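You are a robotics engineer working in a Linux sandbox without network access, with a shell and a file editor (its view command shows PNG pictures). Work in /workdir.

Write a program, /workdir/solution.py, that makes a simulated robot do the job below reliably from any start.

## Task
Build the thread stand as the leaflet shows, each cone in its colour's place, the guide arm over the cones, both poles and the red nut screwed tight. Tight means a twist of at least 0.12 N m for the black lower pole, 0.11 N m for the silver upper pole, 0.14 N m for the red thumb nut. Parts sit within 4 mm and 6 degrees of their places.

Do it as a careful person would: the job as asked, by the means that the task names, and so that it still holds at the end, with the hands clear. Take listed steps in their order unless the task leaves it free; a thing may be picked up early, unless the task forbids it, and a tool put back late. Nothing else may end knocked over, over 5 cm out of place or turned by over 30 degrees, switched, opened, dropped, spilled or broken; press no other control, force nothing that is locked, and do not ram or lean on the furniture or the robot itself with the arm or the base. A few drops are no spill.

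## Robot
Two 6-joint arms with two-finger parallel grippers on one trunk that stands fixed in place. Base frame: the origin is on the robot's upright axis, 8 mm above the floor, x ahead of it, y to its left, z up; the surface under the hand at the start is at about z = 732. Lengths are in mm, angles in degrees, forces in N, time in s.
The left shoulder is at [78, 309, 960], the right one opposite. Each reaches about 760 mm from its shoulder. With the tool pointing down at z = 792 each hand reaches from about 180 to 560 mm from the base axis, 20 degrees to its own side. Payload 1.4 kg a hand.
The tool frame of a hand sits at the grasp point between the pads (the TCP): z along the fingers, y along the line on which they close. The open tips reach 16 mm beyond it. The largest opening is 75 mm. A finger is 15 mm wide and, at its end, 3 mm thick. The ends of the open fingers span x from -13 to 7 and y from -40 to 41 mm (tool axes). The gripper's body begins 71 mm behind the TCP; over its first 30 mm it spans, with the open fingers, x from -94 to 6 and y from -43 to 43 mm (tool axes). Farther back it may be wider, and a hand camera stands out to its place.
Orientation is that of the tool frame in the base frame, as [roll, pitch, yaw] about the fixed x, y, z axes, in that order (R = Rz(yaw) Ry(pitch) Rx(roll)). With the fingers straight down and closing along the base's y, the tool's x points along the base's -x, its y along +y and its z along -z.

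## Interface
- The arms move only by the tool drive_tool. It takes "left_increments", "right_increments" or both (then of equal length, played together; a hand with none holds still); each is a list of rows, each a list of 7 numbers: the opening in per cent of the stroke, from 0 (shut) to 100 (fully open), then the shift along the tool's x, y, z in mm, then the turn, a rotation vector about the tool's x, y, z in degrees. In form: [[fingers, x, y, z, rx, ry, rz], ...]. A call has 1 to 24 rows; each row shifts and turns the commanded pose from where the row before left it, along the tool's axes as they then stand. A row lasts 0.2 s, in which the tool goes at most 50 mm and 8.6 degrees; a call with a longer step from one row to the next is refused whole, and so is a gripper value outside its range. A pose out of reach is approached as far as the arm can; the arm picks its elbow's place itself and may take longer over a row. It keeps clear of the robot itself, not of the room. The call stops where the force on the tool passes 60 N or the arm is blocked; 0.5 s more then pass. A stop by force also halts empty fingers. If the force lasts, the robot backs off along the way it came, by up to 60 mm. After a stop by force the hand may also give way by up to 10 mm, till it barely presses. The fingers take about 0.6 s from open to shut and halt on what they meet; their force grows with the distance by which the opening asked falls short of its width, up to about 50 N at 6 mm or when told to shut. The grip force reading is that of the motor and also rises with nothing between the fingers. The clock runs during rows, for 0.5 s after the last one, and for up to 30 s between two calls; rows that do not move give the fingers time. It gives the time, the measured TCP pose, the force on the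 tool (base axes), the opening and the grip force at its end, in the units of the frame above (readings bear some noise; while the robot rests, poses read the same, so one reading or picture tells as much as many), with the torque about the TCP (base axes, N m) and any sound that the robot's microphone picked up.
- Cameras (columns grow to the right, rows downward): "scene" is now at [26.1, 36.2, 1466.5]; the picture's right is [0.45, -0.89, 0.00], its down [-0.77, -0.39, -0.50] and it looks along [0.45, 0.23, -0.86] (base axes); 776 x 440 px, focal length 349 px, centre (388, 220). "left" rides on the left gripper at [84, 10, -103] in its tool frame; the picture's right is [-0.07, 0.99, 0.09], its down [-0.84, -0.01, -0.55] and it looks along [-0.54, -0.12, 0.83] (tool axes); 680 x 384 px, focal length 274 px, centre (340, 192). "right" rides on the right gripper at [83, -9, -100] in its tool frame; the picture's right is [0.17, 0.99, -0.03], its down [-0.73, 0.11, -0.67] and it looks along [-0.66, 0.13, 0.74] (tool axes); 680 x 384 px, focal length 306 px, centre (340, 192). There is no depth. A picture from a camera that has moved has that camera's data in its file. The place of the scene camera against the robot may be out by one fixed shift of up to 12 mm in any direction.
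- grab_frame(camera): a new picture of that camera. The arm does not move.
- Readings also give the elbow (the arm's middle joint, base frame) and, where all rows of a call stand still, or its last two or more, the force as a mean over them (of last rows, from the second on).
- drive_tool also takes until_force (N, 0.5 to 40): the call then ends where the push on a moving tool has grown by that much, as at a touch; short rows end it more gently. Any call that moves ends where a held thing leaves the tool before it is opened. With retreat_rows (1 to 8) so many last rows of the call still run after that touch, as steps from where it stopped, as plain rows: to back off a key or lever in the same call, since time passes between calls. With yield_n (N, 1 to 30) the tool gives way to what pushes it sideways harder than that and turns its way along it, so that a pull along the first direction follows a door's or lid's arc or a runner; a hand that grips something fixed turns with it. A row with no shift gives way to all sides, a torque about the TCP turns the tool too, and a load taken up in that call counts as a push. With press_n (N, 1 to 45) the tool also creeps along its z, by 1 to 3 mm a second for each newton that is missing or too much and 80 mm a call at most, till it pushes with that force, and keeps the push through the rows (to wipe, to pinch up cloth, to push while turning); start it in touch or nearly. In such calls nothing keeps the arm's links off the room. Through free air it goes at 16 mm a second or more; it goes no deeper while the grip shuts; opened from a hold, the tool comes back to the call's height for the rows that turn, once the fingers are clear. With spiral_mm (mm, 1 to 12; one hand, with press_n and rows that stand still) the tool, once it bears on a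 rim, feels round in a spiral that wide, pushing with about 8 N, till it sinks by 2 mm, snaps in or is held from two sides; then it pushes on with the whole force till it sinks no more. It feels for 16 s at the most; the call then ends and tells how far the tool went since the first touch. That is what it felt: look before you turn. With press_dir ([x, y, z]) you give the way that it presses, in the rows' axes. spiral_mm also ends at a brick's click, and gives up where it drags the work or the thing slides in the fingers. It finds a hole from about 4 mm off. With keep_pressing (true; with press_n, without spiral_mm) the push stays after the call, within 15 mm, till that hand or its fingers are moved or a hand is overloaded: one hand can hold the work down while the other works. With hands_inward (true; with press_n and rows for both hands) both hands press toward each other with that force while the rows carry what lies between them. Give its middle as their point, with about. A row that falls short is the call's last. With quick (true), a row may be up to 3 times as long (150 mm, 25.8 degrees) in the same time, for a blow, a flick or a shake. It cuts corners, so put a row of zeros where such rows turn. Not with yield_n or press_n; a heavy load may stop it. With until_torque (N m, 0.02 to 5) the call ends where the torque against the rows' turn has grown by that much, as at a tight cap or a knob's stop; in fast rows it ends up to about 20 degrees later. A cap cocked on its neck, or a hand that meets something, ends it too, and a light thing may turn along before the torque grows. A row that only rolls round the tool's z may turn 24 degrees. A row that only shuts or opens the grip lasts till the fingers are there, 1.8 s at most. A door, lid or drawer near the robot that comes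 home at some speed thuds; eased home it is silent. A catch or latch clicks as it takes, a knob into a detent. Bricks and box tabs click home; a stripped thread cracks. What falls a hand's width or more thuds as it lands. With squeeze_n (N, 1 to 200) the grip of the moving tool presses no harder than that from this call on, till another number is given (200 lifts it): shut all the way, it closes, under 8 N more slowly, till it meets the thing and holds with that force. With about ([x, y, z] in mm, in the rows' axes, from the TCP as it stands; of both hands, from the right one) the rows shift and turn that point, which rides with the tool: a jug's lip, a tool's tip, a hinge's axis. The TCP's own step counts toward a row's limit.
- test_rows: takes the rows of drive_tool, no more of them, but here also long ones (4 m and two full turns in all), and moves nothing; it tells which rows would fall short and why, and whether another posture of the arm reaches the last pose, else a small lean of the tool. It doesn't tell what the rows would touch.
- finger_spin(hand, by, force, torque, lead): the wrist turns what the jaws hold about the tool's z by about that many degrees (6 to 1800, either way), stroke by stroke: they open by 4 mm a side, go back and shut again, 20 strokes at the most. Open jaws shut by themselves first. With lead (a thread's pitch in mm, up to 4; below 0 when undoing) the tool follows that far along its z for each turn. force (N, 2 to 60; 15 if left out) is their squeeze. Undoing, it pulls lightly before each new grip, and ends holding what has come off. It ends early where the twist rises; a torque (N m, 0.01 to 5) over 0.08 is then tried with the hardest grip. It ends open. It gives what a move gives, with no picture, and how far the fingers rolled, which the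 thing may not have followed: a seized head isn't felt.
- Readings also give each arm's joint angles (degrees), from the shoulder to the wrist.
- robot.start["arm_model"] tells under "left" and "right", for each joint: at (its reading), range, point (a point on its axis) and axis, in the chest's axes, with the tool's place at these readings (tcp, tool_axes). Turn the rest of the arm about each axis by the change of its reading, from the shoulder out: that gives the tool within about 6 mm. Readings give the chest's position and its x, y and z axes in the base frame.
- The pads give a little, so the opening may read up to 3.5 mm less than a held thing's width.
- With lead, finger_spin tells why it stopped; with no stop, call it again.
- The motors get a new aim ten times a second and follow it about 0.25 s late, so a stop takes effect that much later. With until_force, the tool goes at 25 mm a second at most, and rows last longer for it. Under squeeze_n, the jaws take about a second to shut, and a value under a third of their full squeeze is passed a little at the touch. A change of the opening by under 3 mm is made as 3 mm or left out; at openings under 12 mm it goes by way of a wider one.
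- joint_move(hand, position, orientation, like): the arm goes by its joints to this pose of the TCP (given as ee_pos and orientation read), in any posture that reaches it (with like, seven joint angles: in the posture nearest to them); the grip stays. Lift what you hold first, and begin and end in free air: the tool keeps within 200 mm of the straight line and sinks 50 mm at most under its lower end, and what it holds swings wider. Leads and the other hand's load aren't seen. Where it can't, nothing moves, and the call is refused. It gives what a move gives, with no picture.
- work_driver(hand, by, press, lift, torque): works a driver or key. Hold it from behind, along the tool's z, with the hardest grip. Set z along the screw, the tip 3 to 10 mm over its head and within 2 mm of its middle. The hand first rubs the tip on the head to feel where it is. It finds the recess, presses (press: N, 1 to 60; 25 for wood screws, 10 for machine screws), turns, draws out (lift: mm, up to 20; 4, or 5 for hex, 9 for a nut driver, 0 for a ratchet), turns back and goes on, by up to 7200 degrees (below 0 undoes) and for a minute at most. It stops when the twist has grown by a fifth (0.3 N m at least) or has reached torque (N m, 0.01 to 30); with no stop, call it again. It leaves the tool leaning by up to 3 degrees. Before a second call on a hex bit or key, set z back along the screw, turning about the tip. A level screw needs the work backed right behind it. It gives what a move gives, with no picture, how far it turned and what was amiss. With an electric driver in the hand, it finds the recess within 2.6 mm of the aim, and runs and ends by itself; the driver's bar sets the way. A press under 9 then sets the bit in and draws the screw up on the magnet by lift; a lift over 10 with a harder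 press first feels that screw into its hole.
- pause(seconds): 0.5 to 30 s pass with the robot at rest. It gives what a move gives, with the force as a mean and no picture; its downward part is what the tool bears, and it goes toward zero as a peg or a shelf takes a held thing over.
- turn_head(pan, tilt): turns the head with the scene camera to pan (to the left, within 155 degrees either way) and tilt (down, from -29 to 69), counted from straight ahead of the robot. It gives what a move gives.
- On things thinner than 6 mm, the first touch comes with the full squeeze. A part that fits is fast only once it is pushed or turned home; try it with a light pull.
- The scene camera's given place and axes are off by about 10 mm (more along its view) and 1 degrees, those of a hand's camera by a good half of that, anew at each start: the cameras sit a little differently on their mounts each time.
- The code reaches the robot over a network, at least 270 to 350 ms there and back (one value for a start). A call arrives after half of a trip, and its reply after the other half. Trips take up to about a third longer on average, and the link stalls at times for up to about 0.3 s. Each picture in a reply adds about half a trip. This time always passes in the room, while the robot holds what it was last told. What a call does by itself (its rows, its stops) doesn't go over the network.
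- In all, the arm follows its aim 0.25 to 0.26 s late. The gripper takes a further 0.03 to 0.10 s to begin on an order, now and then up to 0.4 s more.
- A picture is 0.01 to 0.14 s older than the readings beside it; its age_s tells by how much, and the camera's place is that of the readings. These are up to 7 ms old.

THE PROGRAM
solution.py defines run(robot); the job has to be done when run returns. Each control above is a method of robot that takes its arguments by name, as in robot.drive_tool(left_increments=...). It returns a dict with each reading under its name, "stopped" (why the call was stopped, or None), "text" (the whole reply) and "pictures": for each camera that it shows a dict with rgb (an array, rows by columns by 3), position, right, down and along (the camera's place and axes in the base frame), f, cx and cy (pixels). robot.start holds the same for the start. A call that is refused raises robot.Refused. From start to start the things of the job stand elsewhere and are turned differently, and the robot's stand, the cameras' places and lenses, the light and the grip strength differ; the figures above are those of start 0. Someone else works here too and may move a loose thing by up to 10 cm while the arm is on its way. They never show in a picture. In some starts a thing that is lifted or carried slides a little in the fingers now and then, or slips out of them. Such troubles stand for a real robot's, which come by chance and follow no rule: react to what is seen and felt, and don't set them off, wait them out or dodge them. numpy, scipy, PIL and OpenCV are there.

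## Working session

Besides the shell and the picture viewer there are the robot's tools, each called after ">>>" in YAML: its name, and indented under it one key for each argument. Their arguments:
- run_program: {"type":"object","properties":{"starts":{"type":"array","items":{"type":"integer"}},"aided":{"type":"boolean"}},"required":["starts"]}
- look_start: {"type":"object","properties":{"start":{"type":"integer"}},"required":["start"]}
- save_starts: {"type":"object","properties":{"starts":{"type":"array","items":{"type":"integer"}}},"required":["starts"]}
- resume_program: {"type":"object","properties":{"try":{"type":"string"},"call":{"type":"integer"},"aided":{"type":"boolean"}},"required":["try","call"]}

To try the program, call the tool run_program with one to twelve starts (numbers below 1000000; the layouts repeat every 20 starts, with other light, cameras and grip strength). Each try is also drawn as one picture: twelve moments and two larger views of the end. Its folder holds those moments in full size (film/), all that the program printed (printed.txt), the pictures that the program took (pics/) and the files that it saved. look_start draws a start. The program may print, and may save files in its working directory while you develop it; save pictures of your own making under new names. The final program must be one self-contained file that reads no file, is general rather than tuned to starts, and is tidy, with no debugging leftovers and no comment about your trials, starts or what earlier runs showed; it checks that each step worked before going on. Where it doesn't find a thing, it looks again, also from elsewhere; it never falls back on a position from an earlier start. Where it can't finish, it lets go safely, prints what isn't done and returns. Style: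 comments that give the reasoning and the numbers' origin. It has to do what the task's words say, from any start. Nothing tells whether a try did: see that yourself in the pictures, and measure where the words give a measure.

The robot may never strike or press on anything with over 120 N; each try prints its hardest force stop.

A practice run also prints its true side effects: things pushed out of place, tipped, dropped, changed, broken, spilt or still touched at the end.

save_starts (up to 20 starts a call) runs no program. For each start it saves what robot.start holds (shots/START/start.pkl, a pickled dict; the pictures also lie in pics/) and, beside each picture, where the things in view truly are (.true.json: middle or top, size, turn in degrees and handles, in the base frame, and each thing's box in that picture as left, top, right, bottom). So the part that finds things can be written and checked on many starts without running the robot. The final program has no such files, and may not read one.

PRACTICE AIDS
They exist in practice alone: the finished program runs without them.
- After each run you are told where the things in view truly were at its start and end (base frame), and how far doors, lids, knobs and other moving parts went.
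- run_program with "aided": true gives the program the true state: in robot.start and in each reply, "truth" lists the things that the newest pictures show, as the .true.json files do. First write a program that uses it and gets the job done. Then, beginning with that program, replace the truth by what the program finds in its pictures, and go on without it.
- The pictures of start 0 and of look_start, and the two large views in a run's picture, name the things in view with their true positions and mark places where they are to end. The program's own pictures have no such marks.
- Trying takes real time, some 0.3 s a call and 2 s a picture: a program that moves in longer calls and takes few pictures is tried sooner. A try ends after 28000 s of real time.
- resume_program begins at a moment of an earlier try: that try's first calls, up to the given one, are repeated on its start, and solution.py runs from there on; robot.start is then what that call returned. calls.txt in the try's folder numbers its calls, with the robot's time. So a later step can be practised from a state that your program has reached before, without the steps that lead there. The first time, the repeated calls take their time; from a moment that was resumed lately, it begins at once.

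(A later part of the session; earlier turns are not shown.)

```bash
cd /workdir; cat src/c_kin.py src/d_world.py
```

```text
# ----------------------------------------------------------------------------
# The arms. Link lengths and joint ranges are those of robot.start["arm_model"];
# the angles are base, shoulder, elbow, wrist pitch, wrist yaw and roll.
# ----------------------------------------------------------------------------
HANDS = ("left", "right")
OTHER = {"left": "right", "right": "left"}
ROOTS = {"left": np.array([60.0, 300.0, 960.0]), "right": np.array([60.0, -300.0, 960.0])}
LINKS = np.array([(0, 0, 0), (20, 0, 0), (0, 0, 264), (-60, 0, 245), (0, 0, 74), (0, 0, 0)], float)
AXES = np.array([Z, Y, Y, Y, -X, Z])
TO_TCP = np.array([44.0, 0.0, 166.3])
# Some degrees inside the stops; the elbow is straight at 14 degrees and must stay bent.
JOINT_LOW = np.array([-110, -60, 24, -85, -75, -114.0])
JOINT_HIGH = np.array([110, 114, 168, 85, 75, 114.0])
# Rough masses (kg) and their places in each link; how much they bend the joints is estimated.
MASSES = [(0, (0, 0, 0)), (1.0, (0, 0, 132)), (0.8, (-30, 0, 122)), (0.45, (0, 0, 37)), (0.4, (0, 0, 0)),
          (0.7, (4, 0, 81))]
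POINTING_DOWN = np.diag([-1.0, 1.0, -1.0])


def link_frames(hand, q):
    """The frames of the six links, then of the tool."""
    R, p, frames = np.eye(3), ROOTS[hand], np.tile(np.eye(4), (7, 1, 1))
    for i in range(6):
        p = p + R @ LINKS[i]
        R = R @ turn(AXES[i] * q[i])
        frames[i, :3, :3], frames[i, :3, 3] = R, p
    frames[6, :3, :3], frames[6, :3, 3] = R, p + R @ TO_TCP
    return frames


def joints_for(hand, T):
    """The joint angles for a tool pose, elbow up, or None beyond the arm's length."""
    wrist = T[:3, 3] - T[:3, :3] @ TO_TCP - ROOTS[hand]
    base = heading(wrist)
    R = turn(-Z * base) @ T[:3, :3]
    yaw, lean = np.arcsin(np.clip(R[1, 2], -1, 1)) / RAD, np.arctan2(R[0, 2], R[2, 2]) % (2 * np.pi)
    out = np.hypot(wrist[0], wrist[1]) - LINKS[1, 0] - LINKS[4, 2] * np.sin(lean)
    up = wrist[2] - LINKS[4, 2] * np.cos(lean)
    upper, fore = LINKS[2, 2], norm(LINKS[3])
    cosine = (out * out + up * up - upper * upper - fore * fore) / (2 * upper * fore)
    if abs(cosine) > 1:
        return None
    bend = np.arccos(cosine)
    shoulder = (np.arctan2(out, up) - np.arctan2(fore * np.sin(bend), upper + fore * cosine)) / RAD
    elbow = (bend + np.arctan2(-LINKS[3, 0], LINKS[3, 2])) / RAD
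    roll = heading(turn(X * yaw) @ turn(-Y * lean / RAD) @ R[:, 0])
    return np.array([base, shoulder, elbow, lean / RAD - shoulder - elbow, yaw, roll])


def joint_room(q):
    """Degrees left to the nearest joint limit."""
    return -99.0 if q is None else min((q - JOINT_LOW).min(), (JOINT_HIGH - q).min())


def joint_axes(frames):
    return np.einsum("ijk,ik->ij", frames[:6, :3, :3], AXES)


def gravity_torques(frames):
    """N m on each joint from the links beyond it."""
    weights = np.array([m * 9.81e-3 for m, _ in MASSES])
    places = np.array([apply(T, at) for T, (_, at) in zip(frames, MASSES)])
    beyond = np.triu(np.ones((6, 6))) * weights
    lever = beyond @ places - beyond.sum(1)[:, None] * frames[:6, :3, 3]
    axes = joint_axes(frames)
    return lever[:, 0] * axes[:, 1] - lever[:, 1] * axes[:, 0]


def tool_turn(yaw, pitch):
    """Fingers closing level and leaning by pitch from straight down, toward the heading yaw."""
    return turn(Z * yaw) @ turn(-Y * pitch) @ POINTING_DOWN


def yaw_of(T):
    return heading(T[:3, 1]) - 90


def turn_twists(axes, points):
    """Columns (v, w): a point p moves by v + w x p for a degree about each axis."""
    return np.hstack([np.cross(points, axes), axes]).T * RAD


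def free_twists(R, point):
    """The same for a mm along and a degree about each of the axes R at a point."""
    return np.hstack([np.vstack([R, np.zeros((3, 3))]), turn_twists(R.T, np.tile(point, (3, 1)))])


def nudged(T, step):
    return pose(turn(step[3:]) @ T[:3, :3], T[:3, 3] + step[:3])


def camera_pose(picture):
    u, _, v = np.linalg.svd(np.array([picture["right"], picture["down"], picture["along"]]).T)
    return pose(u @ v, picture["position"])


def read_pose(reply, hand):
    R = Rotation.from_euler("xyz", reply[hand + "_orientation"], degrees=True).as_matrix()
    return pose(R, reply[hand + "_ee_pos"])


# ----------------------------------------------------------------------------
# What is known. One Kalman filter holds the errors of both arms and of the three
# cameras, the table's height, the kit's size and the pose of every thing, so each
# picture improves all of them. Frames give their pose and how it moves with the state.
# ----------------------------------------------------------------------------
class Belief:
    SIZE = 270

    def __init__(self):
        self.x, self.P = np.zeros(self.SIZE), np.zeros((self.SIZE, self.SIZE))
        self.free = list(range(self.SIZE))

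    def add(self, mean, spread):
        index = np.array([self.free.pop(0) for _ in spread])
        self.reset(index, mean, spread)
        return index

    def reset(self, index, mean, spread):
        self.x[index], self.P[index, :], self.P[:, index] = mean, 0, 0
        self.loosen(index, spread)

    def loosen(self, index, spread):
        """Add doubt: standard deviations, or a matrix whose columns are independent errors."""
        spread = np.diag(spread) if np.ndim(spread) == 1 else np.asarray(spread)
        self.P[np.ix_(index, index)] += spread @ spread.T

    def twists(self, *blocks):
        V = np.zeros((6, self.SIZE))
        for index, columns in blocks:
            V[:, index] = columns
        return V


class Table:
    def __init__(self, belief):
        self.belief = belief
        self.index = belief.add([738.0], [8.0])     # "about 732", and the stand differs by a centimetre

    def pose(self):
        return pose(p=Z * self.belief.x[self.index])

    def twists(self):
        return self.belief.twists((self.index, np.eye(6)[:, 2:3]))


class Head:
    def __init__(self, belief):
        self.belief, self.read = belief, np.eye(4)
        self.index = belief.add(0, [5.0] * 3)       # the task's fixed shift of up to 12 mm

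    def pose(self):
        return shifted(self.read, self.belief.x[self.index])

    def twists(self):
        return self.belief.twists((self.index, np.eye(6)[:, :3]))


class Arm:
    """True tool pose = mounting error, then the joints as read + offsets + sag + play."""
    PLAY = np.array([0.12, 0.04, 0.06, 0.08, 0.10, 0.12])      # degrees that the model leaves unexplained

    def __init__(self, belief, hand, reply):
        self.belief, self.hand, self.root = belief, hand, ROOTS[hand]
        self.mounting = belief.add(0, [10, 10, 8, 0.7, 0.9, 0.7])
        self.offsets = belief.add(0, [0.5, 0.8, 1.0, 3.0, 3.0, 2.0])
        self.sag = belief.add([0, 0.045, 0.03, 0.4, 1.4, 0], [0, 0.03, 0.05, 0.25, 0.5, 0])      # degrees per N m
        self.play = belief.add(0, self.PLAY)
        self.q = joints_for(hand, read_pose(reply, hand))
        self.gap = reply[hand + "_finger_gap"]

    def moved_to(self, read):
        """Take a new reading. A joint that has turned may rest elsewhere in its play."""
        q = joints_for(self.hand, read)
        if q is not None:
            keep = np.exp(-np.maximum(np.abs(q - self.q) - 0.05, 0) / 4)
            b = self.belief
            b.x[self.play] *= keep
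            b.P[self.play, :] *= keep[:, None]
            b.P[:, self.play] *= keep
            b.loosen(self.play, self.PLAY * np.sqrt(1 - keep ** 2))
            self.q = q

    def strain(self, times=3):
        """A push bends the arm by about 0.3 mm a newton, which the readings don't show."""
        self.belief.loosen(self.play, times * self.PLAY)

    def base(self):
        step = self.belief.x[self.mounting]
        return shifted(turned(np.eye(4), step[3:], self.root), step[:3])

    def errors(self, q):
        x = self.belief.x
        return x[self.offsets] + x[self.play] + x[self.sag] * gravity_torques(link_frames(self.hand, q))

    def frames(self, q=None):
        q = self.q if q is None else q
        return self.base() @ link_frames(self.hand, q + self.errors(q))

    def pose(self, q=None):
        return self.frames(q)[6]

    def solve(self, T):
        """The readings at which the tool is truly at T, or None."""
        q = joints_for(self.hand, inv(self.base()) @ T)
        return None if q is None else q - self.errors(q - self.belief.x[self.offsets])

    def twists(self):
        frames = self.frames()
        joints = turn_twists(joint_axes(frames), frames[:6, :3, 3])
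        return self.belief.twists((self.mounting, free_twists(np.eye(3), frames[0, :3, 3])), (self.offsets, joints),
                                  (self.play, joints), (self.sag, joints * gravity_torques(frames)))


class Frame:
    """A frame that rides on another at an uncertain place."""

    def __init__(self, parent, local, spread):
        self.belief, self.parent, self.local = parent.belief, parent, local
        self.index = self.belief.add(0, spread)

    def relative(self):
        return nudged(self.local, self.belief.x[self.index])

    def pose(self):
        return self.parent.pose() @ self.relative()

    def twists(self):
        V, T = self.parent.twists(), self.parent.pose()
        V[:, self.index] = free_twists(T[:3, :3], (T @ self.relative())[:3, 3])
        return V


class Still:
    """A camera as it stood at one moment, taken as certain."""

    def __init__(self, camera):
        self.place, self.none = camera.pose(), camera.belief.twists()

    def pose(self):
        return self.place

    def twists(self):
        return self.none


class Thing(Frame):
    """A part of the kit: on the table, on another part or in a hand."""

    def __init__(self, kind, size, parent, local, spread):
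        super().__init__(parent, local, spread)
        self.kind, self.shape, self.size = kind, SHAPES[kind], size
        self.axis = np.array([*{"guide arm": GUIDE_HUB, "foot": FOOT_STUD}.get(kind, (0, 0)), 0.0])     # where it mates
        self.shown = 0.0        # share of its edges that the last picture should have shown
        self.match = None       # share of those that it did show; None if out of sight
        self.support = 0.0      # the same with its faint edges counted in
        self.steady = False     # a hand's camera has seen it since it last moved
        self.examined = False   # and the face that it rests on has been checked
        self.built = False
        self.home = local       # where it was last put, on its parent
        self.twist = None       # N m to which it has been screwed tight

    def scale(self):
        return self.belief.x[self.size][0]

    def relative(self):
        T = super().relative()
        if isinstance(self.parent, Thing):
            T[:3, 3] *= self.scale()
        return T

    def root(self):
        return self.parent.root() if isinstance(self.parent, Thing) else self

    def point(self, local):
        return apply(self.pose(), np.multiply(local, self.scale()))

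    def put(self, parent, local, spread):
        self.parent, self.local, self.steady, self.examined = parent, local, False, False
        if isinstance(parent, Thing):
            self.local = pose(local[:3, :3], local[:3, 3] / self.scale())
        self.home = self.local
        self.belief.reset(self.index, 0, spread)

    def loosen(self, spread):
        self.belief.loosen(self.index, spread)

    def absorb(self):
        """Take the filter's correction into the pose, so that the next one is small again."""
        self.local = nudged(self.local, self.belief.x[self.index])
        self.belief.x[self.index] = 0

    def doubt(self, pivot, shift, tilt):
        """Independent errors of the pose, as columns: shifts, and turns about a pivot in the parent's frame."""
        errors = np.diag(np.r_[shift, tilt].astype(float))
        errors[:3, 3:] = np.cross(np.diag(tilt) * RAD, self.relative()[:3, 3] - pivot).T
        return errors

    def leeway(self):
        """How it may have moved unnoticed. In a hand it slides down or pivots between the pads;
        on a pin or in a hole it rocks. The guide arm swings and droops, but keeps its height, as a tight part does."""
        if isinstance(self.parent, Arm):
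            slide = np.r_[3 * self.parent.pose()[2, :3], 0, 0, 0]
            return np.c_[self.doubt(Z * 8, (1.2, 0.2, 1.2), (0.5, 4, 0.5)), slide]
        if isinstance(self.parent, Thing):
            pivot = apply(self.relative(), self.axis)
            if self.kind == "guide arm":
                return self.doubt(pivot, (0.5, 0.5, 0.2), (1.5, 0.5, 5))
            return self.doubt(pivot, (0.5, 0.5, 1.5 if self.twist is None else 0.1), (1.5, 1.5, 0))
        return np.diag(lying(3, 4 * (self.spread()[5] > 0)))

    def spread(self):
        return np.sqrt(np.maximum(self.belief.P[self.index, self.index], 0))


class Finger:
    """Rides on the tool; its outline in a picture shows where the camera sits on the hand."""
    size, kind = None, "finger"

    def __init__(self, arm, side):
        self.arm, self.side, self.shape, self.twists = arm, side, FINGERS[side], arm.twists

    def pose(self):
        return self.arm.pose() @ pose(p=Y * self.side * self.arm.gap / 2)

    def scale(self):
        return 1.0


def lying(shift, spin=0.0, height=0.1, tilt=0.0):
    """Standard deviations for a thing that rests on a level face."""
    return np.array([shift, shift, height, tilt, tilt, spin])


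# ----------------------------------------------------------------------------
# Pictures.
# ----------------------------------------------------------------------------
class View:
    """One picture, with the camera frame that took it."""

    def __init__(self, picture, camera):
        self.camera, self.f = camera, float(picture["f"])
        self.centre = np.array([picture["cx"], picture["cy"]]) - 0.5       # pixel centres lie on whole numbers
        self.rgb = np.asarray(picture["rgb"], np.float32)
        self.smooth = cv2.GaussianBlur(self.rgb, (0, 0), 0.6)
        self.size = np.array(self.rgb.shape[1::-1])
        # An edge must stand out from the camera's grain, which most neighbours differ by.
        self.grain = max(1.0, float(np.median(norm(self.smooth[::3, 2::3] - self.smooth[::3, :-2:3], axis=2))))
        self.maps, self.tones, self.changed, self.found = None, None, None, []

    def project(self, P, C=None):
        C = self.camera.pose() if C is None else C
        local = (P - C[:3, 3]) @ C[:3, :3]
        return local[..., :2] / np.maximum(local[..., 2:], 1.0) * self.f + self.centre

    def inside(self, uv, border=4):
        return ((uv > border) & (uv < self.size - 1 - border)).all(-1)

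    def on_plane(self, uv, z):
        """Where the rays through these pixels meet a level plane."""
        C = self.camera.pose()
        flat = (np.asarray(uv, float) - self.centre) / self.f
        ray = np.concatenate([flat, np.ones_like(flat[..., :1])], -1) @ C[:3, :3].T
        return C[:3, 3] + ray * (z - C[2, 3]) / np.minimum(ray[..., 2:], -1e-3)
< truncated lines 367-387 >
...                      borderMode=cv2.BORDER_REPLICATE) for k in (-1, 0, 1)], axis=0)
        slope = norm(profile[:, 4:] - profile[:, :-4], axis=2) / self.grain
        left, mid, right, along = slope[:, :-2], slope[:, 1:-1], slope[:, 2:], along[3:-3]
        merit = (mid > left) * (mid >= right) * (mid > 1.8) * np.minimum(mid, 12) * np.exp(-0.5 * (along / reach) ** 2)
        best = np.arange(len(uv)), merit.argmax(1)
        left, mid, right, found = left[best], mid[best], right[best], merit[best] > 0
        offset = along[best[1]] + 0.25 * (left - right) / np.minimum(left - 2 * mid + right, -1e-6)
        return np.where(found, offset, 0), np.where(found, np.minimum(mid / 7, 1), 0)


class Outline:
    """The visible edge points of a body in one picture, in the body's frame."""

    def __init__(self, body, view, points, tangents, sure):
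        self.body, self.view, self.points, self.tangents, self.sure = body, view, points, tangents, sure

    def predict(self, C, camera_twists):
        """Pixels, normals, and how the pixels move with the state (n x 2 x state)."""
        body, view = self.body, self.view
        T = body.pose()
        P = apply(T, self.points * body.scale())
        uv = view.project(P, C)
        normals = unit(view.project(P + 0.1 * self.tangents @ T[:3, :3].T, C) - uv)[:, ::-1] * [1, -1]
        depth = np.maximum((P - C[:3, 3]) @ C[:3, 2], 1.0)
        per_mm = (view.f * C[:3, :2].T - (uv - view.centre)[:, :, None] * C[:3, 2]) / depth[:, None, None]
        J = np.concatenate([per_mm, np.cross(P[:, None], per_mm)], 2).reshape(-1, 6) @ (body.twists() - camera_twists)
        J = J.reshape(len(P), 2, -1)
        if body.size is not None:
            J[:, :, body.size[0]] = np.einsum("nij,nj->ni", per_mm, P - body.root().pose()[:3, 3])
        return uv, normals, J


def hand_bodies(T, gap):
    """(shape, pose, scale) of the fingers, the palm and the camera with the tool at T."""
    fingers = [(shape, T @ pose(p=Y * side * gap / 2), 1.0) for side, shape in FINGERS.items()]
    return fingers + [(PALM, T, 1.0), (HOUSING, T, 1.0)]


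class World:
    """The belief, the bodies that it is about, and the fitting of pictures to them."""
    FOUND = 0.55        # a fit in the right place finds 0.7 to 1 of its edges, one in clutter about 0.3

    def __init__(self, start):
        self.belief = belief = Belief()
        self.table, self.head = Table(belief), Head(belief)
        self.size = belief.add([1.0], [0.025])
        self.leaflet_size = belief.add([1.0], [0.0])
        self.arms = {hand: Arm(belief, hand, start) for hand in HANDS}
        # The spreads of the cameras' places are the task's figures.
        self.cameras = {"scene": Frame(self.head, np.eye(4), [7, 7, 11, 0.8, 0.8, 0.8])}
        for hand, arm in self.arms.items():
            mount = inv(read_pose(start, hand)) @ camera_pose(start["pictures"][hand])
            self.cameras[hand] = Frame(arm, mount, [4, 4, 4, 0.4, 0.4, 0.4])
        self.things = []
        self.missed = {}            # for a kind, the body of the one that was last missed
        self.phantoms = []          # (kind, place) of dismissed finds
        self.unseen_height = 120.0  # hands stay this far over the table until the survey is done
        self.backdrop = None        # an earlier picture from the head
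        self.table_top = None       # the table's outline, once the scene camera has seen it

    def table_z(self):
        return self.table.pose()[2, 3]

    def add(self, kind, parent, local, spread):
        self.things.append(Thing(kind, self.leaflet_size if kind == "leaflet" else self.size, parent, local, spread))
        return self.things[-1]

    def forget(self, thing):
        for rider in [t for t in self.things if t.parent is thing]:
            self.forget(rider)
        self.things.remove(thing)
        self.belief.reset(thing.index, 0, np.zeros(6))
        self.belief.free += list(thing.index)

    def miss(self, thing):
        """Forget a thing that has left its place."""
        self.missed[thing.kind] = thing.shape, thing.pose(), thing.scale()
        self.forget(thing)

    def dismiss(self, thing):
        """Forget a find that a closer look didn't bear out, and don't be fooled by it again."""
        self.phantoms.append((thing.kind, thing.point(thing.shape.middle)))
        if thing in self.things:
            self.forget(thing)

    def all(self, kind):
        return [t for t in self.things if t.kind == kind]

    def one(self, kind):
        return next(iter(self.all(kind)), None)

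    def held(self, hand):
        return next((t for t in self.things if t.parent is self.arms[hand]), None)

    def arm_bodies(self, hand, q=None, gap=None):
        arm = self.arms[hand]
        frames = arm.frames(q)
        return (hand_bodies(frames[6], arm.gap if gap is None else gap)
                + [(WRIST, frames[3], 1.0), (FOREARM, frames[2], 1.0), (UPPER_ARM, frames[1], 1.0)])

    def robot_bodies(self, hands=HANDS):
        return [body for hand in hands for body in self.arm_bodies(hand)] + [(TRUNK, np.eye(4), 1.0)]

    def view(self, name, picture):
        read = camera_pose(picture)
        if name == "scene":
            self.head.read = read
        else:
            self.arms[name].moved_to(read @ inv(self.cameras[name].local))
        return View(picture, self.cameras[name])

    def blockers(self, hands=HANDS):
        """All that can hide an edge: (shape, inverse pose, scale, thing or None)."""
        return ([(t.shape, inv(t.pose()), t.scale(), t) for t in self.things]
                + [(shape, inv(T), 1.0, None) for shape, T, _ in self.robot_bodies(hands)])

    def visible(self, P, eye, blockers, owner=None):
        """Which points the eye sees. Other bodies are grown, since their edges confuse too."""
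        seen = np.ones(len(P), bool)
        middle = P.mean(0)
        width, way = norm(P - middle, axis=1).max(), unit(middle - eye)
        for shape, into, scale, thing in blockers:
            local_eye = apply(into, eye) / scale
            to_middle = shape.middle - local_eye
            if shape is HOUSING and norm(to_middle) < 75:
                continue        # the eye's own
            if norm(to_middle) ** 2 - (to_middle @ into[:3, :3] @ way) ** 2 < (shape.radius + 2 * width + 5) ** 2:
                grow = -0.15 if thing is not None and (thing is owner or thing.kind in CARRIERS) else 1.0
                seen &= ~shape.hides(apply(into, P) / scale, local_eye, grow)
        return seen

    def outline(self, view, body, blockers):
        """The body's visible edges, or None if too little of it shows."""
        C, T, scale = view.camera.pose(), body.pose(), body.scale()
        eye = apply(inv(T), C[:3, 3]) / scale
        points, tangents, sure = body.shape.edges(eye, norm(eye - body.shape.middle) / view.f)
        P = apply(T, points * scale)
        # Closer than 65 mm, the model's own errors would be more than a pixel.
        seen = view.inside(view.project(P, C)) & ((P - C[:3, 3]) @ C[:3, 2] > 65)
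        if seen.any():
            seen[seen] = self.visible(P[seen], C[:3, 3], blockers, body)
            body.shown = seen.sum() / max(1, (~body.shape.hides(points, eye, -0.15)).sum())
        return Outline(body, view, points[seen], tangents[seen], sure[seen]) if (seen & sure).sum() >= 8 else None

    def predict(self, view, outlines):
        C, V = view.camera.pose(), view.camera.twists()
        return [outline.predict(C, V) for outline in outlines]

    def search(self, view, outlines, ignore=None):
        """Move the state to where the outlines lie best on edges, within its doubt."""
        belief = self.belief
        uv, normals, J = (np.concatenate(column) for column in zip(*self.predict(view, outlines)))
        some = np.linspace(0, len(uv) - 1, min(len(uv), 160)).astype(int)
        uv, normals, J = uv[some], normals[some], J[some].reshape(2 * len(some), -1)
        # The few ways in which the doubt can shift the picture, and by how many pixels each.
        JP = J @ belief.P
        power, modes = np.linalg.eigh(JP @ J.T)
        keep = np.flatnonzero(power > 0.6 ** 2 * len(uv))[::-1][:6]
        if not len(keep):
            return
        power, modes = power[keep], modes[:, keep]
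        pixels = np.sqrt(power / len(uv))
        maps = view.edge_maps() if ignore is None else view.edge_maps() * ~ignore
        way = np.round(np.arctan2(normals[:, 1], normals[:, 0]) / np.pi * 8).astype(int) % 8

        def merit(tries):
            at = np.clip(np.round(uv + ((tries * np.sqrt(power)) @ modes.T).reshape(len(tries), -1, 2)),
                         0, view.size - 1).astype(int)
            return maps[way, at[..., 1], at[..., 0]].mean(1) - 0.004 * (tries ** 2).sum(1)

        step = 1.5
        while np.prod(2 * np.floor(3.2 * pixels / step) + 1) > 12000:
            step *= 1.1
        tries = np.array(list(itertools.product(*[np.arange(-n, n + 1) * step / p
                                                  for p, n in zip(pixels, np.floor(3.2 * pixels / step))])))
        best = tries[np.argsort(-merit(tries))[:12]]
        random = np.random.default_rng(0)
        for width in step * 0.6 ** np.arange(1, 6):
            near = best[:, None] + random.normal(size=(len(best), 50, len(keep))) * np.minimum(width / pixels, 1)
            near[:, 0] = best
            merits = merit(near.reshape(-1, len(keep))).reshape(len(best), -1)
            best = near[np.arange(len(best)), merits.argmax(1)]
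        belief.x += JP.T @ modes @ (best[merits.max(1).argmax()] / np.sqrt(power))

    def refine(self, view, outlines, prior):
        """Iterated Kalman update from the state prior. Returns the covariance that goes with
        the new state, and which points of each outline lie on edges."""
        belief = self.belief
        for reach in (2.5, 1.8, 1.3, 1.0, 0.8):
            rows, misfits, hits = [], [], []
            for outline, (uv, normals, J) in zip(outlines, self.predict(view, outlines)):
                offset, weight = view.nearest_edges(uv, normals, reach)
                hits.append((np.abs(offset) < 1.1) & (weight > 0))
                weight = np.sqrt(weight * min(1, 80 / len(uv))) / (1 + (1.5 * offset / reach) ** 2) / (0.5 * reach)
                # Edge errors aren't independent: the model is good to 0.2 mm, and steel mirrors what is
                # behind it, so a whole outline may be shifted, swollen or tapered. Take that part out.
                distance = norm(apply(outline.body.pose(), outline.points.mean(0)) - view.camera.pose()[:3, 3])
                outward = (uv - uv.mean(0)) / (norm(uv.std(0)) + 1e-6)
                swell = np.sign((outward * normals).sum(1, keepdims=True)) * (2.5 if outline.body.kind in STEEL else 1)
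                common = np.c_[normals, swell, swell * outward]
                u, s, _ = np.linalg.svd(common * weight[:, None] * np.hypot(0.15, 0.15 * view.f / distance), False)
                block = np.c_[np.einsum("ni,nij->nj", normals, J), offset] * weight[:, None]
                block -= u @ ((1 - 1 / np.sqrt(1 + s * s))[:, None] * (u.T @ block))
                rows.append(block[:, :-1])
                misfits.append(block[:, -1])
            H, misfit = np.vstack(rows), np.concatenate(misfits)
            used = np.flatnonzero(H.any(0) & (belief.P.diagonal() > 0))
            H, P = H[:, used], belief.P[used]
            information = H.T @ H
            gain = np.linalg.solve(np.eye(len(used)) + P[:, used] @ information, P).T
            belief.x = prior + gain @ H.T @ (misfit + H @ (belief.x - prior)[used])
        P = belief.P - gain @ information @ P
        return (P + P.T) / 2, hits

    def fit(self, view, bodies, blockers, accept=None, ignore=None):
        """Fit bodies to a picture together, and keep what is learnt from those that match."""
        belief, prior = self.belief, self.belief.x.copy()
        outlines = [o for o in (self.outline(view, body, blockers) for body in bodies) if o]
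        if not outlines:
            return []
        self.search(view, outlines, ignore)
        while outlines:
            P, hits = self.refine(view, outlines, prior)
            for outline, hit in zip(outlines, hits):
                outline.body.match, outline.body.support = hit[outline.sure].mean(), hit.mean()
            good = [o for o in outlines if o.body.match >= self.FOUND and (accept is None or accept(o.body))]
            if len(good) == len(outlines):
                belief.P = P
                return [o.body for o in good]
            if sum(min(len(o.points), 60) for o in good) < 0.35 * sum(min(len(o.points), 60) for o in outlines):
                break
            outlines = good
        belief.x = prior
        return []

    def fit_fingers(self, view, hand):
        return len(self.fit(view, [Finger(self.arms[hand], side) for side in FINGERS], [])) == 2

    def fit_camera(self, view, things):
        """Fit well known things together. If most of them don't match, try again with more play in the arm."""
        belief, arm, fits = self.belief, view.camera.parent, []
        prior = belief.x, belief.P
        for play in (0, 5):
            belief.x, belief.P = prior[0].copy(), prior[1].copy()
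            if play:
                arm.strain(play)
            found = self.fit(view, things, self.blockers())
            shown = [t for t in things if t.match is not None and t.parent is not arm]
            share = np.average([t in found for t in shown], weights=[t.shown for t in shown]) if shown else 1
            fits.append((share - 0.04 * play, found, belief.x, belief.P, [(t.match, t.support) for t in things]))
            if share > 0.65 or arm is self.head:
                break
        _, found, belief.x, belief.P, matches = max(fits, key=lambda fit: fit[0])
        for thing, match in zip(things, matches):
            thing.match, thing.support = match
        return found

    def track(self, view):
        """Fit a picture to the known things: the well known ones together, which fixes the
        camera, then each doubtful one by itself. Returns those that were found."""
        for thing in self.things:
            thing.shown, thing.match = 0.0, None
            if thing.parent is self.table:
                thing.loosen(lying(0.04, 0.01 * (thing.kind in CARRIERS), 0))
        steady = [t for t in self.things if t.steady or t.root() is not t and not t.built
                  or t.parent is self.table and self.unseen_height and t.kind != "leaflet"]
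        found = self.fit_camera(view, steady)
        for thing in sorted(self.things, key=lambda t: -t.shape.radius):
            if thing not in steady and thing.kind != "leaflet":
                found += self.fit(view, [thing], self.blockers(), lambda t: has_colour(self, view, t))
        for thing in self.things:
            thing.absorb()
            thing.steady |= thing in found and view.camera.parent is not self.head
        return found
```

```bash
cd /workdir; cat src/e_find.py
```

```text
# ----------------------------------------------------------------------------
# Finding things by colour. Colours are taken against the grey table in the same
# picture, as logarithms, which cancels the light and the camera's colour cast:
# (lightness, red against green, blue against green), lowest and highest.
# ----------------------------------------------------------------------------
COLOURS = {
    "foot": ((-1.5, -0.3, 0.035), (-0.25, -0.02, 0.35)),
    "rack": ((-1.4, 0.13, -0.9), (0.1, 0.55, -0.2)),
    "guide arm": ((-9, -9, -0.9), (0.1, -0.22, -0.16)),
    "teal cone": ((-9, -9, -0.16), (0, -0.35, 0.4)),
    "orange cone": ((-9, 0.4, -9), (0.1, 1.1, -0.33)),
    "cream cone": ((-1.0, -0.05, -0.4), (0.4, 0.16, -0.07)),
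    "dish": ((-9, -0.12, -0.2), (-0.8, 0.25, 0.09)),
    "lower pole": ((-9, -0.15, -0.5), (-0.95, 0.55, 0.15)),
    "nut": ((-9, 0.65, -0.55), (0, 9, 0.4)),
    "eyelet": ((-1.5, 0.17, 0.02), (0.4, 0.8, 0.45)),
}
CARRIERS = {"rack": RACK_TOP, "foot": FOOT_TOP, "guide arm": GUIDE_TOP}      # flat things that others may lie on
KIT = {"foot": 1, "rack": 1, "guide arm": 1, "teal cone": 1, "orange cone": 1, "cream cone": 1, "lower pole": 1,
       "dish": 3, "centre": 3, "nut": 1, "eyelet": 3, "upper pole": 1, "spindle": 3}


def paint(view, bodies, grow=0):
    """The pixels that these (shape, pose, scale) cover."""
    mask, C = np.zeros(view.rgb.shape[:2], np.uint8), view.camera.pose()
    for shape, T, scale in bodies:
        for cloud in shape.clouds:
            P = apply(T, cloud * scale)
            P = P[(P - C[:3, 3]) @ C[:3, 2] > 15]
            if len(P) > 2:
                corners = cv2.convexHull(np.round(view.project(P, C) * 8).astype(np.int32))
                cv2.fillConvexPoly(mask, corners, 1, shift=3)
    return cv2.dilate(mask, np.ones((2 * grow + 1,) * 2, np.uint8)) > 0


def bodies_of(things):
    return [(t.shape, t.pose(), t.scale()) for t in things]


def within_reach(world, P, inset=-10):
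    """Whether a point lies over the table and within an arm's length (760) of a shoulder."""
    return (np.hypot(P[0] - 60, abs(P[1]) - 300) < 780
            and cv2.pointPolygonTest(world.table_top, (float(P[0]), float(P[1])), True) > inset)


def sample(image, uv):
    return cv2.remap(image, np.asarray(uv, np.float32), None, cv2.INTER_LINEAR, borderMode=cv2.BORDER_REPLICATE)


def tones(world, view):
    """The picture as (lightness, red, blue) against the bare table."""
    if view.tones is None:
        logs = np.log(view.smooth + 4)
        raw = np.dstack([logs.mean(2), logs[..., 0] - logs[..., 1], logs[..., 2] - logs[..., 1]])
        grid = np.dstack(np.meshgrid(np.arange(0, view.size[0], 4), np.arange(0, view.size[1], 4)))
        P, some = view.on_plane(grid, world.table_z()), raw[::4, ::4]
        grey = (np.abs(some[..., 1:]).max(2) < 0.25) & (some[..., 0] > np.percentile(some[..., 0], 95) - 0.6)
        bare = grey & (np.abs(P[..., 0] - 480) < 220) & (np.abs(P[..., 1] - 150) < 480)
        bare &= ~paint(view, bodies_of(world.things))[::4, ::4]
        view.tones = raw - np.median(some[bare if bare.sum() > 100 else grey if grey.any() else ...], axis=0)
    return view.tones


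def table_mask(world, view):
    return cv2.inRange(tones(world, view), (-0.4, -0.07, -0.07), (0.25, 0.07, 0.07))


def find_table(world, view):
    """Widen the table's outline by the largest patch of its grey in this picture."""
    mask = cv2.morphologyEx(table_mask(world, view), cv2.MORPH_OPEN, np.ones((7, 7), np.uint8))
    mask[paint(view, world.robot_bodies(), 12)] = 0
    patches, _ = cv2.findContours(mask, cv2.RETR_EXTERNAL, cv2.CHAIN_APPROX_SIMPLE)
    corners = view.on_plane(max(patches, key=cv2.contourArea), world.table_z())[..., :2].astype(np.float32)
    world.table_top = cv2.convexHull(corners if world.table_top is None else np.vstack([corners, world.table_top]))


def note_changes(world, view):
    """Mark what differs from the head's last picture in which no part was missing."""
    if world.backdrop is not None:
        view.changed = norm(view.smooth - world.backdrop, axis=2) > 5 * view.grain
    if all(len(world.all(kind)) == count for kind, count in KIT.items()):
        world.backdrop = view.smooth


def centre_contrast(world, view, tops):
    """How clearly a centre's top shows at each of these points: a light disc (r = 15)
    with a dark hole (r = 4), lighter than most of what is around it."""
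    tone = tones(world, view)
    hole, top, around = (sample(tone, view.project(tops[:, None] + ring(r, 0, 12))) for r in (0.8, 9.5, 19.5))
    top_light = np.percentile(top[..., 0], 20, axis=1)
    neutral = np.abs(np.median(top[..., 1:], axis=1)).max(1) < 0.12
    return neutral * np.min([top_light + 0.25, top_light - hole[..., 0].mean(1),
                             np.percentile(top[..., 0] - around[..., 0], 25, axis=1)], axis=0)


def colour_mask(world, view, kind):
    tone = tones(world, view)
    if kind in COLOURS:
        return cv2.inRange(tone, *COLOURS[kind]) > 0
    # White and steel have the table's hue, so they are told by their lightness against what is around.
    light = np.clip(tone[..., 0] * 100 + 180, 0, 255).astype(np.uint8)
    around = cv2.medianBlur(np.maximum(light, 150)[::3, ::3], 31)
    against = light - cv2.resize(around, tuple(view.size.tolist())).astype(float)
    if kind == "centre":
        return (against > 9) & (np.abs(tone[..., 1:]).max(2) < 0.09)
    return (np.abs(against) > 12) & (np.abs(tone[..., 1:]).max(2) < 0.4)


def has_colour(world, view, thing):
    """Whether the picture has the thing's colour where the thing is believed to show."""
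    if thing.kind == "centre" and thing.parent is world.table and tilt_of(thing.pose()) < 5:
        return centre_contrast(world, view, thing.point(ring(2, thing.shape.high[2], 6))).max() > 0.02
    P = thing.point(thing.shape.cloud[::len(thing.shape.cloud) // 300 + 1])
    uv = view.project(P)
    seen = view.inside(uv) & world.visible(P, view.camera.pose()[:3, 3], world.blockers(), thing)
    pixels = tuple(np.round(uv[seen, ::-1]).astype(int).T)
    if not seen.any():
        return True
    if thing.kind in COLOURS:
        return colour_mask(world, view, thing.kind)[pixels].mean() > 0.3
    if thing.kind in STEEL and on_its_side(thing.pose()):       # its edges are faint there, but it gleams
        gleam = cv2.dilate(colour_mask(world, view, thing.kind).astype(np.uint8), np.ones((9, 9), np.uint8))
        return gleam[pixels].mean() > 0.3
    return thing.match > 0.25 and colour_mask(world, view, "lower pole")[pixels].mean() < 0.35


def resting_pose(kind, R, scale):
    """The pose of a part that is turned by R and rests with its middle over the origin."""
    shape = SHAPES[kind]
    return pose(R, -scale * (level(R @ shape.middle) + Z * (shape.cloud @ R[2]).min()))


# How far a fallen part's axis is from upright, by its profile; an eyelet also rests on stem and rim.
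FALLEN_TILTS = {"eyelet": (54, 90), "spindle": (90,), "lower pole": (90,), "upper pole": (90,), "centre": (100,),
                "nut": (90,), **{cone: (94,) for cone in CONES}}


def resting_turns(kind, fallen):
    """The ways a part can be turned as it rests on a level face."""
    if kind in CARRIERS:
        turns = [turn(Z * yaw) for yaw in range(0, 360, 6)]
    else:
        turns = [np.eye(3)]
        if fallen:
            turns += [turn(X * 180)] * (kind in ("eyelet", "nut", "centre"))
            turns += [turn(Z * yaw) @ turn(X * tilt)
                      for tilt in FALLEN_TILTS.get(kind, ()) for yaw in range(0, 360, 15)]
    return turns


def resting_place(world, view, kind, uv, height):
    """The point under a thing whose middle, height above its support, shows at uv."""
    for carrier in world.things if kind not in CARRIERS else ():
        if carrier.kind in CARRIERS and carrier.parent is world.table:
            top = CARRIERS[carrier.kind] * carrier.scale()
            P = view.on_plane(uv, world.table_z() + top + height) - Z * height
            if carrier.shape.distance(apply(inv(carrier.pose()), [P - Z]) / carrier.scale())[0] < 1:
                return P
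    return view.on_plane(uv, world.table_z() + height) - Z * height


def best_overlap(world, view, kind, mask, unknown, blob, turns):
    """The resting poses, moved to where their silhouettes cover a blob best: (overlap, pose)."""
    shape, scale, results = SHAPES[kind], world.belief.x[world.size][0], []
    left, top, width, height = blob
    middle = np.array([left + (width - 1) / 2, top + (height - 1) / 2])
    for rest in (resting_pose(kind, R, scale) for R in turns):
        lift = apply(rest, shape.middle * scale)[2]
        drawn = paint(view, [(shape, shifted(rest, resting_place(world, view, kind, middle, lift)), scale)])
        x, y, w, h = cv2.boundingRect(drawn.astype(np.uint8))
        if not w:
            continue
        # The silhouette with a border of three pixels, slid over the blob.
        inner = np.pad(drawn[y:y + h, x:x + w], 3).astype(np.float32)
        border = cv2.dilate(inner, np.ones((7, 7), np.uint8)) - inner
        slide = np.abs([width - w, height - h]) // 2 + np.array([w, h]) // 4 + 2
        size, at = tuple((2 * slide + [w + 6, h + 6]).tolist()), (x + (w - 1) / 2, y + (h - 1) / 2)
        coloured, hidden = cv2.getRectSubPix(mask, size, at), cv2.getRectSubPix(unknown, size, at)
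        covered, spilt, covered_up = (cv2.matchTemplate(a, b, cv2.TM_CCORR)
                                      for a, b in ((coloured, inner), (coloured, border), (hidden, inner)))
        overlap = covered / (inner.sum() - 0.8 * covered_up + spilt)
        _, best, _, where = cv2.minMaxLoc(overlap)
        uv = middle + (where - slide) * (best > 0)
        results.append((best, shifted(rest, resting_place(world, view, kind, uv, lift))))
    return sorted(results, key=lambda result: -result[0])


def overlaps_others(world, thing):
    P = thing.point(thing.shape.cloud[::3])
    return any(t is not thing and t.kind not in CARRIERS
               and t.shape.distance(apply(inv(t.pose()), P) / t.scale()).min() < -5 for t in world.things)


def guess_by_patches(world, view, kind, mask, unknown, fallen):
    """Poses whose silhouettes cover patches of a mask, the best first."""
    shape, eye, mask = SHAPES[kind], view.camera.pose()[:3, 3], mask & ~unknown
    joined = cv2.morphologyEx(mask.astype(np.uint8), cv2.MORPH_CLOSE, np.ones((3, 3), np.uint8))
    _, _, stats, middles = cv2.connectedComponentsWithStats(joined)
    mask, unknown, guesses = mask.astype(np.float32), unknown.astype(np.float32), []
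    for (*blob, area), middle in zip(stats[1:], middles[1:]):
        if area < 4:
            continue
        P = view.on_plane(middle, world.table_z() + shape.middle[2])
        across = 2 * shape.radius * view.f / norm(P - eye)
        if within_reach(world, P) and area > 0.02 * across ** 2 and 0.25 * across < max(blob[2:]) < 4 * across:
            guesses += best_overlap(world, view, kind, mask, unknown, blob, resting_turns(kind, fallen))[:1]
    last = world.missed.get(kind)       # a thing that is missed is most likely near where it was
    guesses.sort(key=lambda guess: (apart(guess[1], last[1])[0] / 800 if last else 0) - guess[0])
    return [T for overlap, T in guesses if overlap > (0.4 if kind in COLOURS else 0.2)]


def guess_centres(world, view, unknown):
    """Poses of upright centres, from dark dots that a light disc surrounds."""
    light = cv2.GaussianBlur(tones(world, view)[..., 0], (0, 0), 0.8)
    dots = (light == cv2.erode(light, np.ones((5, 5)))) & (light < cv2.blur(light, (15, 15)) + 0.02) & ~unknown
    height, guesses = SHAPES["centre"].high[2], []
    dots = np.argwhere(dots)[:30000, ::-1]
    for floor in world.table_z() + np.array([0, FOOT_TOP]) if len(dots) else ():
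        contrast = centre_contrast(world, view, view.on_plane(dots, floor + height))
        for i in np.flatnonzero(contrast > 0.05):
            place = resting_place(world, view, "centre", dots[i], height)
            if abs(place[2] - floor) < 6 and within_reach(world, place):
                guesses.append((contrast[i], pose(p=place)))
    return [T for _, T in sorted(guesses, key=lambda guess: -guess[0])]


def plausible(world, view, thing):
    middle = thing.point(thing.shape.middle)
    return (has_colour(world, view, thing) and not overlaps_others(world, thing)
            and not any(kind == thing.kind and norm(middle - place) < 15 for kind, place in world.phantoms))


def try_pose(world, view, kind, T, spread, ignore=None):
    """Add a thing to the world if the picture shows it about at T."""
    thing = world.add(kind, world.table, inv(world.table.pose()) @ T, spread)
    if world.fit(view, [thing], world.blockers(), lambda t: plausible(world, view, t), ignore):
        return thing
    world.forget(thing)
    return None


def trial(world, view, kind, T, spread, ignore=None):
    """How well try_pose would match, and at which pose. Nothing is changed."""
    before = world.belief.x.copy(), world.belief.P.copy()
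    thing = try_pose(world, view, kind, T, spread, ignore)
    result = (thing.support, thing.pose()) if thing else (0.0, T)
    if thing:
        world.forget(thing)
    world.belief.x, world.belief.P = before
    return result


def freedom(kind, T, shift, leaning=False):
    """The doubt in a guessed pose. A part that leans on an edge may be at any height and tilt."""
    spin = 4.0 * (kind in CARRIERS) + 10.0 * (5 < tilt_of(T) < 175)
    return lying(shift, spin, 6, 10) if leaning else lying(shift, spin)


def coverage(world, view, thing):
    """How well a thing's silhouette and its colour in the picture cover each other."""
    inner, mask = paint(view, bodies_of([thing])), colour_mask(world, view, thing.kind)
    return (inner & mask).sum() / (1 + (inner | mask & paint(view, bodies_of([thing]), 6)).sum())


def likeliest_pose(world, shots, kind, T):
    """Of all the ways in which a part can rest about at T, the one that suits some (view, blockers) best.
    Returns the share of its edges that show, the pose, and whether it leans on something."""
    belief, scale, results = world.belief, world.belief.x[world.size][0], []
    before, first, shape = (belief.x, belief.P), shots[0][0], SHAPES[kind]
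    blob = cv2.boundingRect(paint(first, [(shape, T, scale)]).astype(np.uint8))
    mask = colour_mask(world, first, kind).astype(np.float32) * (kind in COLOURS)
    turns = [turn(Z * heading(T[:3, 0]))] if kind in CARRIERS else resting_turns(kind, True)
    guesses = [(T, True)] + [(T, False) for _, T in best_overlap(world, first, kind, mask, 0 * mask, blob, turns)]
    for T, leaning in guesses:
        belief.x, belief.P = before[0].copy(), np.zeros_like(before[1])
        spread = freedom(kind, T, 1 + shape.radius / 8, leaning)
        thing = world.add(kind, world.table, inv(world.table.pose()) @ T, spread)
        support = covered = 0.0
        for view, blockers in shots:
            thing.loosen(lying(0.3, height=0))
            world.fit(view, [thing], blockers + [(shape, inv(thing.pose()), scale, thing)])
            support += thing.support / len(shots)
            covered += coverage(world, view, thing) / len(shots)
        # The right face leads by 0.1 to 0.4. A leaning pose can mimic any other, so it has to do clearly better.
        merit = support + covered - 0.12 * leaning + 0.04 * (tilt_of(T) < 5)
        results.append((merit, support, thing.pose(), leaning))
        world.forget(thing)
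    belief.x, belief.P = before
    return max(results, key=lambda result: result[0])[1:]


def find_one(world, view, kind, fallen=False):
    """Look in a picture for one more thing of a kind; add it to the world if it is there."""
    # White and steel have no colour of their own. Where it is known what has changed, they are sought only there.
    by_change = fallen and kind not in COLOURS and view.changed is not None
    vague = kind in CARRIERS or fallen and kind not in COLOURS and not by_change
    others = [t for t in world.things if t.kind not in CARRIERS or vague or t.kind == "rack" and kind in CONES]
    unknown = paint(view, bodies_of(others) + world.robot_bodies(), 1)
    if kind == "centre" and not fallen:
        guesses = guess_centres(world, view, unknown)
    else:
        mask = view.changed if by_change else colour_mask(world, view, kind)
        guesses = guess_by_patches(world, view, kind, mask, unknown, fallen)
    for T, leaning in itertools.product(guesses[:5], (False, True)[:1 + fallen]):
        # The rack's board is square, so its holes and block have to tell its front.
        spins = (0, 90, 180, 270) if kind == "rack" else (0,)
        spin = min(spins, key=lambda spin: abs(wrap(heading(T[:3, 1]) + spin)))
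        ray = view.camera.pose()[:3, 3] - T[:3, 3]
        T = shifted(T @ pose(turn(Z * spin)), 9 * leaning * unit(ray))
        thing = try_pose(world, view, kind, T, freedom(kind, T, 2 + 0.004 * norm(ray), leaning))
        if thing:
            return thing
    return None


def find_leaflet(world, view):
    """Slide the leaflet's pattern of ink and paper over the table behind the foot."""
    ink = on_leaflet([(-130, 232), (-150, 238), (-170, 240), (-185, 240), (135, 60), (150, 65), (172, 65), (185, 60),
                      (145, 35), (175, 35), (-55, 218), (40, 222), (70, 217), (150, 224), (180, 217), (-165, 128),
                      (-140, 122), (-70, 126), (-40, 120)])
    paper = on_leaflet([(u, v) for u in (-195, -95, 10, 95, 205) for v in (272, 95)]
                       + [(60, 308), (120, 308), (190, 308), (-160, 205), (160, 18), (100, 45), (-110, 45),
                          (10, 45), (105, 150), (205, 150), (10, 150)])
    light = cv2.GaussianBlur(tones(world, view)[..., 0], (0, 0), 1.2)
    foot, C, guesses = world.one("foot").pose()[:3, 3], view.camera.pose(), []
    places = foot + np.array(list(itertools.product(range(40, 400, 7), range(-350, 550, 7), [0])))
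    for yaw, size in itertools.product(range(-122, -57, 4), np.arange(0.76, 1.07, 0.05)):
        R = turn(Z * yaw)
        dark, bright = (sample(light, view.project(places[:, None] + P @ R.T * size, C)) for P in (ink, paper))
        contrast = bright.mean(1) - 2 * bright.std(1) - np.maximum(dark, -0.9).mean(1)
        guesses.append((contrast.max(), size, pose(R, level(places[contrast.argmax()]))))
    for _, size, T in sorted(guesses, key=lambda guess: -guess[0])[:3]:
        world.belief.reset(world.leaflet_size, size, [0.025])
        leaflet = world.add("leaflet", world.table, T, lying(8, 3, 2, 0.5))
        if world.fit(view, [leaflet], world.blockers(), lambda t: t.match > 0.75):
            break
        world.forget(leaflet)


def read_colour_order(world, view):
    """The cones from left to right, from step 6 and from the picture of the finished stand.
    None unless one order fits clearly best."""
    leaflet, tone = world.one("leaflet"), tones(world, view)
    printed = {"teal cone": (-0.7, 0.0), "orange cone": (0.6, -0.5), "cream cone": (0.05, -0.2)}
    misfits = dict.fromkeys(itertools.permutations(CONES), 0.0)
    for spots in ([(-77.5, 164), (-53.5, 160), (-30.5, 156)], [(34.5, 46), (54.5, 42.5), (72, 39)]):
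        P = leaflet.point(on_leaflet(spots))
        uv = np.round(view.project(P)).astype(int)
        if (view.inside(uv) & world.visible(P, view.camera.pose()[:3, 3], world.blockers(), leaflet)).all():
            for order in misfits:
                misfits[order] += np.sum((tone[uv[:, 1], uv[:, 0], 1:] - [printed[cone] for cone in order]) ** 2)
    first, second = sorted(misfits, key=misfits.get)[:2]
    return first if misfits[second] - misfits[first] > 0.2 else None


def find_on_rack(world, view, kind):
    """The poles mirror the rack, so there they show by their edges rather than their colour.
    They stand behind its block, one on either side."""
    rack = world.one("rack")
    if rack is None:
        return None
    others = paint(view, bodies_of([t for t in world.things if t is not rack]), 2)
    trials = [trial(world, view, kind, pose(p=rack.point([x, 63, RACK_TOP])), lying(11), others) for x in (-43, 43)]
    support, T = max(trials, key=lambda result: result[0])
    return try_pose(world, view, kind, T, lying(4), others) if support > 0.65 else None


def find_missing(world, view):
    """Add whatever of the kit isn't known yet and shows in this picture."""
    for kind, count in KIT.items():
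        while kind != "spindle" and len(world.all(kind)) < count:
            thing = (find_on_rack if "pole" in kind else find_one)(world, view, kind)
            if thing is None:
                break
            if kind == "rack":
                for place in RACK_SPINDLES:
                    world.add("spindle", thing, pose(p=place), lying(0.2, tilt=0.4))
        if kind == "foot" and world.one("foot") and not world.one("leaflet") and view.camera.parent is world.head:
            find_leaflet(world, view)


def refit(world, view, thing):
    """Try whether the picture agrees clearly better if the thing has moved a little.
    In a hand it may have slid farther; to believe that takes a still better fit."""
    before, match, support = world.belief.P, thing.match, thing.support
    held = isinstance(thing.parent, Arm)

    def better(t):
        # Between the fingers it is too dark to go by colour.
        likely = plausible if t.parent is world.table else has_colour
        return t.support > support + gain and (held or t.match > 0.7 and likely(world, view, t))

    for width, gain in ((1, 0.15), (2.7, 0.3))[:1 + (held and support < 0.65)]:
        world.belief.P = before.copy()
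        thing.loosen(width * thing.leeway())
        if world.fit(view, [thing], world.blockers(), better):
            thing.absorb()
            return True
    world.belief.P, thing.match, thing.support = before, match, support
    return False


def relocate(world, view, carrier):
    """Look all over a picture for the foot or the rack; what stands on it goes along."""
    family = [t for t in world.things if t.root() is carrier]
    world.things = [t for t in world.things if t not in family]
    twin = find_one(world, view, carrier.kind)
    if twin:
        carrier.put(world.table, twin.relative(), lying(2, 1))
        world.forget(twin)
    world.things = family + world.things


def follow_stand(world, view):
    """A push or a twist can slide the foot, which by then is partly hidden. Try whether it and the parts
    that sit fast on it agree better with a picture if they have moved as a whole."""
    belief, foot, fits = world.belief, world.one("foot"), []
    parts = [t for t in world.things if t.parent is foot and t.kind not in ("guide arm", "eyelet")]
    homes = [shifted(t.home, Z * (t.local - t.home)[2, 3] * (t.kind in THREADS)) for t in parts]
    before, places = (belief.x, belief.P), [t.local for t in parts]
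    for thing, home in zip(parts, homes):
        thing.local = home
    blockers = world.blockers()
    shown = [t for t in [foot, *parts] if world.outline(view, t, blockers)]
    for width in (0.05, 1, 2.5) if foot in shown else ():
        belief.x, belief.P = before[0].copy(), np.zeros_like(before[1])
        foot.loosen(width * lying(3, 4, 0))
        world.fit(view, shown, blockers)
        fits.append((np.mean([t.support for t in shown + [foot] * 2]), foot.relative()))
    belief.x, belief.P = before
    support, T = max(fits, key=lambda fit: fit[0], default=(0, None))
    # A stand at rest gains up to 0.03 by the freedom, one that has slid by 2 mm more than 0.1.
    if support > 0.8 and support > fits[0][0] + 0.06:
        debug("stand moved", apart(foot.relative(), T), "%.2f>%.2f" % (fits[0][0], support))
        foot.put(world.table, T, lying(1, 0.7))
        for thing in parts:
            thing.loosen(0.3 * thing.leeway())
    else:
        for thing, place in zip(parts, places):
            thing.local = place


def fit_swing(world, view, guide):
    """Find how far the guide arm has swung on its pole: roughly by its green, then by its edges."""
    def swung(angle):
        guide.local = turned(guide.home, Z * angle, apply(guide.home, guide.axis))
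        return coverage(world, view, guide)

    world.belief.reset(guide.index, 0, np.zeros(6))
    swung(max(range(-180, 180, 3), key=swung))
    guide.loosen(0.6 * guide.leeway())
    return bool(world.fit(view, [guide], world.blockers()))


def in_plain_view(view, thing):
    """Whether most of a thing shows, and from above. At a grazing angle, things merge with those behind."""
    return thing.shown > 0.5 and unit(view.camera.pose()[:3, 3] - thing.point(thing.shape.middle))[2] > 0.33


def keep_up(world, view):
    """Track the known things in a picture. One that doesn't match is looked for close by. A loose
    one is forgotten if its colour has gone too: someone has moved it, or it never was there."""
    if view.camera.parent is world.head and any(t.built for t in world.things):
        follow_stand(world, view)
    found = world.track(view)
    for thing in list(world.things):
        if thing.match is None or thing.shown < 0.3:
            continue
        if isinstance(thing.parent, Arm):
            if (found or thing.parent is view.camera.parent) and thing.support < 0.85 and refit(world, view, thing):
                found.append(thing)
        elif found and thing not in found and (thing.parent is not world.table or in_plain_view(view, thing)):
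            if refit(world, view, thing):
                found.append(thing)
            elif thing.kind in ("foot", "rack"):
                relocate(world, view, thing)
            elif thing.parent is world.table and not has_colour(world, view, thing):
                world.miss(thing)
    return found
```

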